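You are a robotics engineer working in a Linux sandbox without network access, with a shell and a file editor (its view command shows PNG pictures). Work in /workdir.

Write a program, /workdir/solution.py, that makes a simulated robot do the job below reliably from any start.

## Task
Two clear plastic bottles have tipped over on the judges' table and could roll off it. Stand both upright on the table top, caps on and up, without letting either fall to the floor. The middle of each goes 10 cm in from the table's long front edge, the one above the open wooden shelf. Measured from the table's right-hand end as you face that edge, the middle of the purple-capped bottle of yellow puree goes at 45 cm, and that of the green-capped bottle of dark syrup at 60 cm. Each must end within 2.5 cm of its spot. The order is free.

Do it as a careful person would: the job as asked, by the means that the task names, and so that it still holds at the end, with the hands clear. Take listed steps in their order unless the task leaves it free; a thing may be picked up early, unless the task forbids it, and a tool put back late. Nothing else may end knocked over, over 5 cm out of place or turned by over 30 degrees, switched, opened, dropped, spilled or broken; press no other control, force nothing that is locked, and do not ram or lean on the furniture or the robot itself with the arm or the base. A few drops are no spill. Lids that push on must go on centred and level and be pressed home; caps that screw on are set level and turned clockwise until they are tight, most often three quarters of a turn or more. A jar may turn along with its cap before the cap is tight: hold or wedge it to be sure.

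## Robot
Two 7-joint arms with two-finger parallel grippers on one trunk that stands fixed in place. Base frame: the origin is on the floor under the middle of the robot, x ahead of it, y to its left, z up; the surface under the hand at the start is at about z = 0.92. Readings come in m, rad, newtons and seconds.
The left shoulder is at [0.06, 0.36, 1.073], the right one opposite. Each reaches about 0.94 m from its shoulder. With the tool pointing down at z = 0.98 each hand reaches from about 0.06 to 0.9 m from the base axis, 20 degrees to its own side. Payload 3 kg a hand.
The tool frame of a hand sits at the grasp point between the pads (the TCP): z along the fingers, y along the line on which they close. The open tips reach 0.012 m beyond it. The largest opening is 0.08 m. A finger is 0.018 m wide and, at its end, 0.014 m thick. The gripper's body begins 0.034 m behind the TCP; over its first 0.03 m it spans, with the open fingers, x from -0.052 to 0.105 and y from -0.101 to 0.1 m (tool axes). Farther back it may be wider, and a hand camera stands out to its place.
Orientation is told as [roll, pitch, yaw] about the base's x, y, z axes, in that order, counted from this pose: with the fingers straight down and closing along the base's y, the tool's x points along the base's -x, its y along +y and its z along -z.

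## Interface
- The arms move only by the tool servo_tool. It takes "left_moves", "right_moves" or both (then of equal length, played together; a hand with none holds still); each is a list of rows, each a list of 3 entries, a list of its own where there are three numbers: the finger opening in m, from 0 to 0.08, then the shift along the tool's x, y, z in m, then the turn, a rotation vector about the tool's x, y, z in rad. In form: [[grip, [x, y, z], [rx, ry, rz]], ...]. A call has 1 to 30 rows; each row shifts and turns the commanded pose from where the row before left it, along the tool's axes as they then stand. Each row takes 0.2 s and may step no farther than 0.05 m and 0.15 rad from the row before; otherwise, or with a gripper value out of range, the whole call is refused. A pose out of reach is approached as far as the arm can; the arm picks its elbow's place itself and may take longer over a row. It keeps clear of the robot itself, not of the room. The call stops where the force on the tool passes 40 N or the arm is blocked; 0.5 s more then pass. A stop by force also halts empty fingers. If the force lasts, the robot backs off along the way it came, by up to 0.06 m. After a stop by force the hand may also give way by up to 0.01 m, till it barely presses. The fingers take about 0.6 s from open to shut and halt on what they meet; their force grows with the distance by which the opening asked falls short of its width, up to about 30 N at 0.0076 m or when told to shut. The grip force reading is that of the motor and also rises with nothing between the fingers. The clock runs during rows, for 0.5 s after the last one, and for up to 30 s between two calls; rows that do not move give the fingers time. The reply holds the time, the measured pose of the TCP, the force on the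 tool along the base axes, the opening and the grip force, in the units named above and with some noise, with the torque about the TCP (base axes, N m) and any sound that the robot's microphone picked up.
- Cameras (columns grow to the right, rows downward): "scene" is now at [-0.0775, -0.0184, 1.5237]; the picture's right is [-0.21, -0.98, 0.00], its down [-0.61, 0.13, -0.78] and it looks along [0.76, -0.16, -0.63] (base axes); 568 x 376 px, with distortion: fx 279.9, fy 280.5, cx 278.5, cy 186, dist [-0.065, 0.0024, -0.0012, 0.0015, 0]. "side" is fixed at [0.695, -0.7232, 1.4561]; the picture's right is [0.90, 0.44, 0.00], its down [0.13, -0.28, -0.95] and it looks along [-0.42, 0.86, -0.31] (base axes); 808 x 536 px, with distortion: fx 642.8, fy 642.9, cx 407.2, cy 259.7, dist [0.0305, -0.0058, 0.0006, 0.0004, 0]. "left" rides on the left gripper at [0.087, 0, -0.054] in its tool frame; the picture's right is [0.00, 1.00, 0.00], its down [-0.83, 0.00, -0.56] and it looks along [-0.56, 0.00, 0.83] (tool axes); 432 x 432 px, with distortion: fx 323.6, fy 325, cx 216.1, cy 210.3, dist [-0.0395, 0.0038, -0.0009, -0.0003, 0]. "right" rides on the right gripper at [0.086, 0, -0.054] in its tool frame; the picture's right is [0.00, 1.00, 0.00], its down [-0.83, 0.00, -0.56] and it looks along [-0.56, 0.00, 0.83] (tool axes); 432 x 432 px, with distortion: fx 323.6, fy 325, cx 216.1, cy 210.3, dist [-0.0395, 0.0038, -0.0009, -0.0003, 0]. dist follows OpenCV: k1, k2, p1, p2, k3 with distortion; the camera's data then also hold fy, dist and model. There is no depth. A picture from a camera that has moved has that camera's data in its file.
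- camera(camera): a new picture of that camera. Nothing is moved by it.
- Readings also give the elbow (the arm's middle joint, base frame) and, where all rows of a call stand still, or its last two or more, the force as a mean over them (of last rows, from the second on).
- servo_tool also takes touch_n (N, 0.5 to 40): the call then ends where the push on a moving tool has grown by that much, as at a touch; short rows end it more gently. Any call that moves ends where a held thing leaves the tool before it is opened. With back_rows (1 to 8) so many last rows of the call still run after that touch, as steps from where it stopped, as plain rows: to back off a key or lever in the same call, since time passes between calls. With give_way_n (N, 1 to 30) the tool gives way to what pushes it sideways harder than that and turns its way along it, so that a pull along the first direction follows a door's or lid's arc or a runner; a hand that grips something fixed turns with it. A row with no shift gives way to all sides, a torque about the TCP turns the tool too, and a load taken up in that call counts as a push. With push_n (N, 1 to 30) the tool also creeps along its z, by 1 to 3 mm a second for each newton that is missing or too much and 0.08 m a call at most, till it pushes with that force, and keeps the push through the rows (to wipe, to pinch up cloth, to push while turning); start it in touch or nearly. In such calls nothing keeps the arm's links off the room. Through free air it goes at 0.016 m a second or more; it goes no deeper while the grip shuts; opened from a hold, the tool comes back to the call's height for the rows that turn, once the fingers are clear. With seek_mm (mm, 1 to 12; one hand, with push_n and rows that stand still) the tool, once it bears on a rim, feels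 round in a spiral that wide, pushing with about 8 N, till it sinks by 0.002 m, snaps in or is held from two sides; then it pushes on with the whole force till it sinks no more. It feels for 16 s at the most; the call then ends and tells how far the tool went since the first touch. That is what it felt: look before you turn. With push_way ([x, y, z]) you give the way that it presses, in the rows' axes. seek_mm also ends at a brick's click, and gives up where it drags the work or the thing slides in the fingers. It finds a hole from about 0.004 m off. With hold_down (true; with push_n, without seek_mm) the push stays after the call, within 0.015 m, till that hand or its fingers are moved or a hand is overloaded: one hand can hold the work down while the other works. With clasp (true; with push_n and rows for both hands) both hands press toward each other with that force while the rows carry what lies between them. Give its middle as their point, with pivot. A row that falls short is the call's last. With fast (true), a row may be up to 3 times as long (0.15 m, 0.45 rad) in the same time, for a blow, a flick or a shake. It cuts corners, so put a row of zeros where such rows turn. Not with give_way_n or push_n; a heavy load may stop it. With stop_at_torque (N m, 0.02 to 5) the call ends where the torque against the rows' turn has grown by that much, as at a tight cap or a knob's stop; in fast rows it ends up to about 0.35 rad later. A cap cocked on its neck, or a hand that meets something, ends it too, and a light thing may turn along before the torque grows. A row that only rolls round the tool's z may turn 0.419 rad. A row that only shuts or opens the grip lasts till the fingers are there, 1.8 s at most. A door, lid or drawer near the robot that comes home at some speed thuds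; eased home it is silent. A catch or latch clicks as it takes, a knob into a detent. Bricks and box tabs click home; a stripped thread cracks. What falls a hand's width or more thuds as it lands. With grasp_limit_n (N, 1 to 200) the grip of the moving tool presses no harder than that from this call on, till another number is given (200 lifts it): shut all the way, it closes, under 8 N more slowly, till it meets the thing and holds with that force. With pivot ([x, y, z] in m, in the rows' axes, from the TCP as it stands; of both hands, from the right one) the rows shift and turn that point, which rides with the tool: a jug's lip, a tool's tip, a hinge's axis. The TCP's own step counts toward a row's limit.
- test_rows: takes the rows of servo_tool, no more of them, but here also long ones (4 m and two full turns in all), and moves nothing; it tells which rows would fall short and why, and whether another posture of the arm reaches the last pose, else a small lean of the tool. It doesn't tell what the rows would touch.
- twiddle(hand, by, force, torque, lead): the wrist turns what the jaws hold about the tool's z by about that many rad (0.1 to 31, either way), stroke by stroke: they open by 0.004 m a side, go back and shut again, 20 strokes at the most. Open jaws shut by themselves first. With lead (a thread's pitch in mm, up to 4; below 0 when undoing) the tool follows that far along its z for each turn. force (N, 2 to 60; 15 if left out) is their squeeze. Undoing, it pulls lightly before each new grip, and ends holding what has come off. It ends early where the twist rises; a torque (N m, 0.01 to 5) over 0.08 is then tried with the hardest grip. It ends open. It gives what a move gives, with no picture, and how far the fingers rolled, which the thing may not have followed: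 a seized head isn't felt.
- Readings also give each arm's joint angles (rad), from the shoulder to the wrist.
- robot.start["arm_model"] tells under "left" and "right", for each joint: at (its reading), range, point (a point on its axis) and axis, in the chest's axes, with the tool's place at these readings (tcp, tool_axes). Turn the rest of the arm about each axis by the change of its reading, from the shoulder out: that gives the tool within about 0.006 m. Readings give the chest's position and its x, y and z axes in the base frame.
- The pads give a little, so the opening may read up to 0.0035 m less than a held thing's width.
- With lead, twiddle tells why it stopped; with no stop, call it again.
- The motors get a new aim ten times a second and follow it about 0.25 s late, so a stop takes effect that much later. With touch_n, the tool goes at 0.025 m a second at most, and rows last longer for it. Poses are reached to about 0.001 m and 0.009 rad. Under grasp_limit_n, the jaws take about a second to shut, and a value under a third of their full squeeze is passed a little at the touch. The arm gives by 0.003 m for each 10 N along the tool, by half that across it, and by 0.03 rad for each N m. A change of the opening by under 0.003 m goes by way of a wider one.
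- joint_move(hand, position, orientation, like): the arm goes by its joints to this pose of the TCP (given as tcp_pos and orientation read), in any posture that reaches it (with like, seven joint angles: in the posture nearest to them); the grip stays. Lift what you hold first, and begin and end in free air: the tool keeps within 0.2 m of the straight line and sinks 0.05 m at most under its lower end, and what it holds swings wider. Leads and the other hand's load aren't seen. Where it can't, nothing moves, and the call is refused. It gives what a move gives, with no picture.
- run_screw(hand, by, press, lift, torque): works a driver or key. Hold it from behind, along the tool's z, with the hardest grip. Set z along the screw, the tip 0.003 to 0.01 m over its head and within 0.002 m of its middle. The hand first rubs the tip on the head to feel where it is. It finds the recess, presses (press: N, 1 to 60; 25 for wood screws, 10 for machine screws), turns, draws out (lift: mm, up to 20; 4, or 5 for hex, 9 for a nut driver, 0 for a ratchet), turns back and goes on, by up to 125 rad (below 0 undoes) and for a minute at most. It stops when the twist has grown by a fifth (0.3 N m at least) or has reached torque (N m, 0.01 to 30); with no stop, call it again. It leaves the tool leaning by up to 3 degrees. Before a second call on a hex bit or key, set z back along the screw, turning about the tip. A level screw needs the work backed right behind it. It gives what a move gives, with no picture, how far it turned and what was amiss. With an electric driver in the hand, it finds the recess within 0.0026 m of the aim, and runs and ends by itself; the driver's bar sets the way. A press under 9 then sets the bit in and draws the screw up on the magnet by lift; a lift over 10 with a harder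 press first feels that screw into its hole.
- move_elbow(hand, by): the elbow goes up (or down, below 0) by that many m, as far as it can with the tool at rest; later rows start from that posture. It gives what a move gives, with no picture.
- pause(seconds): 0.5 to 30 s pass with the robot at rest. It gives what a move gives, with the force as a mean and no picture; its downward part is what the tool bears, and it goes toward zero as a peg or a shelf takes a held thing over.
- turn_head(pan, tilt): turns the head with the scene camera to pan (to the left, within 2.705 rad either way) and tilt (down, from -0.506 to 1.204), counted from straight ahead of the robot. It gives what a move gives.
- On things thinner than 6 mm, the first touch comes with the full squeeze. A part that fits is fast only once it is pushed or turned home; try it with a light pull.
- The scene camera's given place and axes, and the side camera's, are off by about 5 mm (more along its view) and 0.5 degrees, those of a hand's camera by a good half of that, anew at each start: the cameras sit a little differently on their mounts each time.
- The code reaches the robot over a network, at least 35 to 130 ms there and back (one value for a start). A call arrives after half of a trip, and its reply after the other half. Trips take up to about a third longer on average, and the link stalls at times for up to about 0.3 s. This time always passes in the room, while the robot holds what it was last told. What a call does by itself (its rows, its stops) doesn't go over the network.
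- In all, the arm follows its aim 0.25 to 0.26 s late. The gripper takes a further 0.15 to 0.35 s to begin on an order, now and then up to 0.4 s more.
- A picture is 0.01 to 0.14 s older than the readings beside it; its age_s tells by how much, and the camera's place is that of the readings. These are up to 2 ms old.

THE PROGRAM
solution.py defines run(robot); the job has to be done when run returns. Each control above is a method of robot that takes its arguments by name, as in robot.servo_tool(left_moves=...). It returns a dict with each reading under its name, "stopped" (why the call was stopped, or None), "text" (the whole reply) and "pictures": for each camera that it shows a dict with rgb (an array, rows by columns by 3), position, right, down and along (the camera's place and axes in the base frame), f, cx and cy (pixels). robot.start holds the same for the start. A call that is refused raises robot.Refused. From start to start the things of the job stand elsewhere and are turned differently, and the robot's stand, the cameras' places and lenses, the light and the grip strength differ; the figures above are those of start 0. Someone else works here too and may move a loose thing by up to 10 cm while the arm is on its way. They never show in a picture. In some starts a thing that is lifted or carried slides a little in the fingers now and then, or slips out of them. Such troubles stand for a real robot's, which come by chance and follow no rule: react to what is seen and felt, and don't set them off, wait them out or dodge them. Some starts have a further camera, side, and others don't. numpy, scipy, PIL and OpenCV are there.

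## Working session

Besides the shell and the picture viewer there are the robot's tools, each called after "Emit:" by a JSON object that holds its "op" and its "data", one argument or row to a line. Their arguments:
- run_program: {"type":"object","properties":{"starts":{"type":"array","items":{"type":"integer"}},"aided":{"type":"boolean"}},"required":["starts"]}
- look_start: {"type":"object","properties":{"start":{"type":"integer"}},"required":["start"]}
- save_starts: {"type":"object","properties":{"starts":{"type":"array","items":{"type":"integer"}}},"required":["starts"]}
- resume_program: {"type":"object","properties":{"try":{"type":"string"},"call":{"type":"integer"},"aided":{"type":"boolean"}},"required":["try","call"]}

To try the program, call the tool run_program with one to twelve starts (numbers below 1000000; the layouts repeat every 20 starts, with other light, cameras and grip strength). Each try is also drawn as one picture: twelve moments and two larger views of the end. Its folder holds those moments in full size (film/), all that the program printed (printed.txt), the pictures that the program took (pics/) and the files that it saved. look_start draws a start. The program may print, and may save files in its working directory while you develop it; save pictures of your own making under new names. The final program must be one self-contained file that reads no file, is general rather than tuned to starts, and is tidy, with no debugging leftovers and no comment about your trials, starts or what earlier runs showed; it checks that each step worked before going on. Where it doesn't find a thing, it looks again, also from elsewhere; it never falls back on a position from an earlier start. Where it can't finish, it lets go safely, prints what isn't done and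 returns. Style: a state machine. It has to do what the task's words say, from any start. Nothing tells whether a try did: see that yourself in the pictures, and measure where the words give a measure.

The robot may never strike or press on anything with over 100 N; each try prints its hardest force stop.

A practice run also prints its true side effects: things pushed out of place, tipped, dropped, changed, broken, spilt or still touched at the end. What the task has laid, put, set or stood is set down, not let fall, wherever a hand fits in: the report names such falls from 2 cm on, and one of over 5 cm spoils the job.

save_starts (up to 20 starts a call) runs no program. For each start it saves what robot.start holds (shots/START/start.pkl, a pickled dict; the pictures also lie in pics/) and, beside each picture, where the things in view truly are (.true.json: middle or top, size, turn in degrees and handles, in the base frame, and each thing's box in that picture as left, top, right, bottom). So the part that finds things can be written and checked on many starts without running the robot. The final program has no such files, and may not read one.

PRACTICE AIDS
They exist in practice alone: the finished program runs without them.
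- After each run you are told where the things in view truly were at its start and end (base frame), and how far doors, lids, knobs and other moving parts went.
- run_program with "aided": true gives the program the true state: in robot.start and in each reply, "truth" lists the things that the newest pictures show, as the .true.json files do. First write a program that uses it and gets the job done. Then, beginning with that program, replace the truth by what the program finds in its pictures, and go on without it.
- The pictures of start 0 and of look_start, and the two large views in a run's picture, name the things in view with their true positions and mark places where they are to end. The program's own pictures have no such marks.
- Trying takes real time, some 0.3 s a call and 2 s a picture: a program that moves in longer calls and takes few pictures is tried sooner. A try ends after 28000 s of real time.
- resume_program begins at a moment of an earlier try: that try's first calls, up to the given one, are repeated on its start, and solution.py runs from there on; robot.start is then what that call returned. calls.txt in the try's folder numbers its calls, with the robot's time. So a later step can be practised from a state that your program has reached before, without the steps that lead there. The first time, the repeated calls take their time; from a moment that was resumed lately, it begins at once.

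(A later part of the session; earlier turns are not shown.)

```bash
cd /workdir; cat > dev/base.py <<'E'
import pickle, time
import numpy as np
from scipy.spatial.transform import Rotation as Rot
np.set_printoptions(precision=3,suppress=True,linewidth=200)
R0=np.diag([-1.,1,-1])
def tool(head,lift=0.0):
    c=np.array([np.cos(head),np.sin(head),0]); u=np.array([0,0,1.])
    x=c*np.cos(lift)+u*np.sin(lift); z=c*np.sin(lift)-u*np.cos(lift)
    return np.c_[x,np.cross(z,x),z]
class B:
    def __init__(s,robot):
        s.r=robot; s.last=robot.start; s.n=0; s.grip={'left':0.08,'right':0.08}
        s.cmd={h:s.pose(h) for h in s.grip}; s.T={}; s.note(robot.start)
    def note(s,r):
        for t in r.get('truth',[]): s.T[t['name']]=t
    def pose(s,h):
        return np.array(s.last[h+'_tcp_pos']),Rot.from_euler('xyz',s.last[h+'_orientation']).as_matrix()@R0
    def rows(s,h,way,step=0.04,turn=0.12):
        p,R=s.cmd[h]; out=[]
        for p1,R1 in way:
            p1=np.array(p1,float)
            w=Rot.from_matrix(R.T@R1).as_rotvec(); d=p1-p
            n=max(1,int(np.ceil(max(np.linalg.norm(d)/step,np.linalg.norm(w)/turn))))
            for k in range(n):
                out.append([s.grip[h],(R.T@d/n).tolist(),(w/n).tolist()]); R=R@Rot.from_rotvec(w/n).as_matrix()
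            p=p1
        s.cmd[h]=(p,R)
        return out
    def show(s,h,tag=''):
        l=s.last; s.note(l); p,R=s.pose(h)
        print(tag,l['time'],p,'e',((p-s.cmd[h][0])*1000).round(1),'Fz',l.get(h+'_mean force',l[h+'_force'])[2],l[h+'_opening'],l[h+'_gripper_force'],[(n[0],t['centre'],t['tilt'],t['yaw']) for n,t in s.T.items() if 'bottle' in n],l['stopped'] or '',[x for x in l['text'].split('\n') if 'sound' in x or 'heard' in x])
    def go(s,h,way,tag='',step=0.04,turn=0.12,**k):
        rows=s.rows(h,way,step,turn)
        for i in range(0,len(rows),30):
            s.last=s.r.servo_tool(**{h+'_moves':rows[i:i+30]},**k); s.show(h,tag)
            if s.last['stopped']: s.cmd[h]=s.pose(h); break
        return s.last
    def fingers(s,h,g,n=1,**k):
        s.grip[h]=g
        s.last=s.r.servo_tool(**{h+'_moves':[[g,[0,0,0],[0,0,0]]]*n},**k); s.show(h,'grip')
    def snap(s,cam,tag):
        r=s.r.camera(camera=cam); s.n+=1; s.note(r)
        pickle.dump(r,open(f'snap_{s.n:02d}_{tag}_{cam}.pkl','wb'))
        return r
E
cat > dev/e3.py <<'E'
def run(robot):
    b=B(robot); T=b.T
    e=T['table front edge']['top']; xe=e[0]-0.125; yr=e[1]-0.98
    b.go('right',[([xe+0.0,yr+0.12,1.27],tool(np.pi))],'corner'); b.snap('right','corner')
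    b.go('right',[([0.33,-0.55,1.35],tool(np.pi))],'park')
    for name,gy in (('puree bottle',0.45),('syrup bottle',0.6)):
        def cur():
            c=np.array(T[name]['centre']); head=np.radians(T[name]['yaw']+270)
            R=tool(head); return c,head,R,R[:,0]
        c,head,R,u=cur()
        b.go('left',[(c+0.07*u+[0,0,0.3],R)],'above'); b.snap('left','high')
        for k in range(3):
            c,head,R,u=cur(); g=c-0.01*u
            b.go('left',[(c+0.04*u+[0,0,0.13],R)],'above'); b.snap('left','mid')
            if np.linalg.norm(cur()[0]-c)>0.004: continue
            b.go('left',[(g+[0,0,0.06],R)],'above')
            if np.linalg.norm(cur()[0]-c)<0.004: break
        b.go('left',[(g+[0,0,0.0],R)],'down',touch_n=6)
        b.fingers('left',0.0); b.snap('left','shut')
        b.go('left',[(g+[0,0,0.015],R),(g+0.04*u+[0,0,0.02],R)],'lift',step=0.015)
        goal=np.array([xe+0.1,yr+gy,0.92+0.074])
        p0=b.pose('left')[0]
        lost=False
        for k in range(1,7):
            f=k/6; lift=f*np.pi/2; hd=head+(1.5*np.pi-head)*min(1,f*1.3)
            p=p0+(goal-p0)*f*0.8; p[2]=0.92+0.02+0.074*np.sin(lift)+0.029*np.cos(lift)
            r=b.go('left',[(p,tool(hd,lift))],f'turn{k}',turn=0.08)
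            if r['left_opening']<0.04: lost=True; print(r['text']); break
        b.snap('left',f'turn')
        if lost: b.snap('scene','lost'); return
        R=tool(1.5*np.pi,np.pi/2)
        b.go('left',[(goal+[0,0,0.02],R)],'over')
        b.go('left',[(goal-[0,0,0.01],R)],'set',step=0.003,touch_n=3)
        b.fingers('left',0.08); b.snap('left','open')
        p=b.pose('left')[0]
        b.go('left',[(p+[0,0.02,0.005],R),(p+[0,0.05,0.04],R),(p+[0,0.08,0.15],R)],'back',step=0.02); b.snap('left','back')
        b.go('left',[(p+[0,0.15,0.25],tool(1.25*np.pi,0.5)),(p+[0,0.2,0.3],tool(np.pi))],'home')
    b.snap('scene','end')
E
cat dev/base.py dev/e3.py > solution.py
```

```text
(no output)
```

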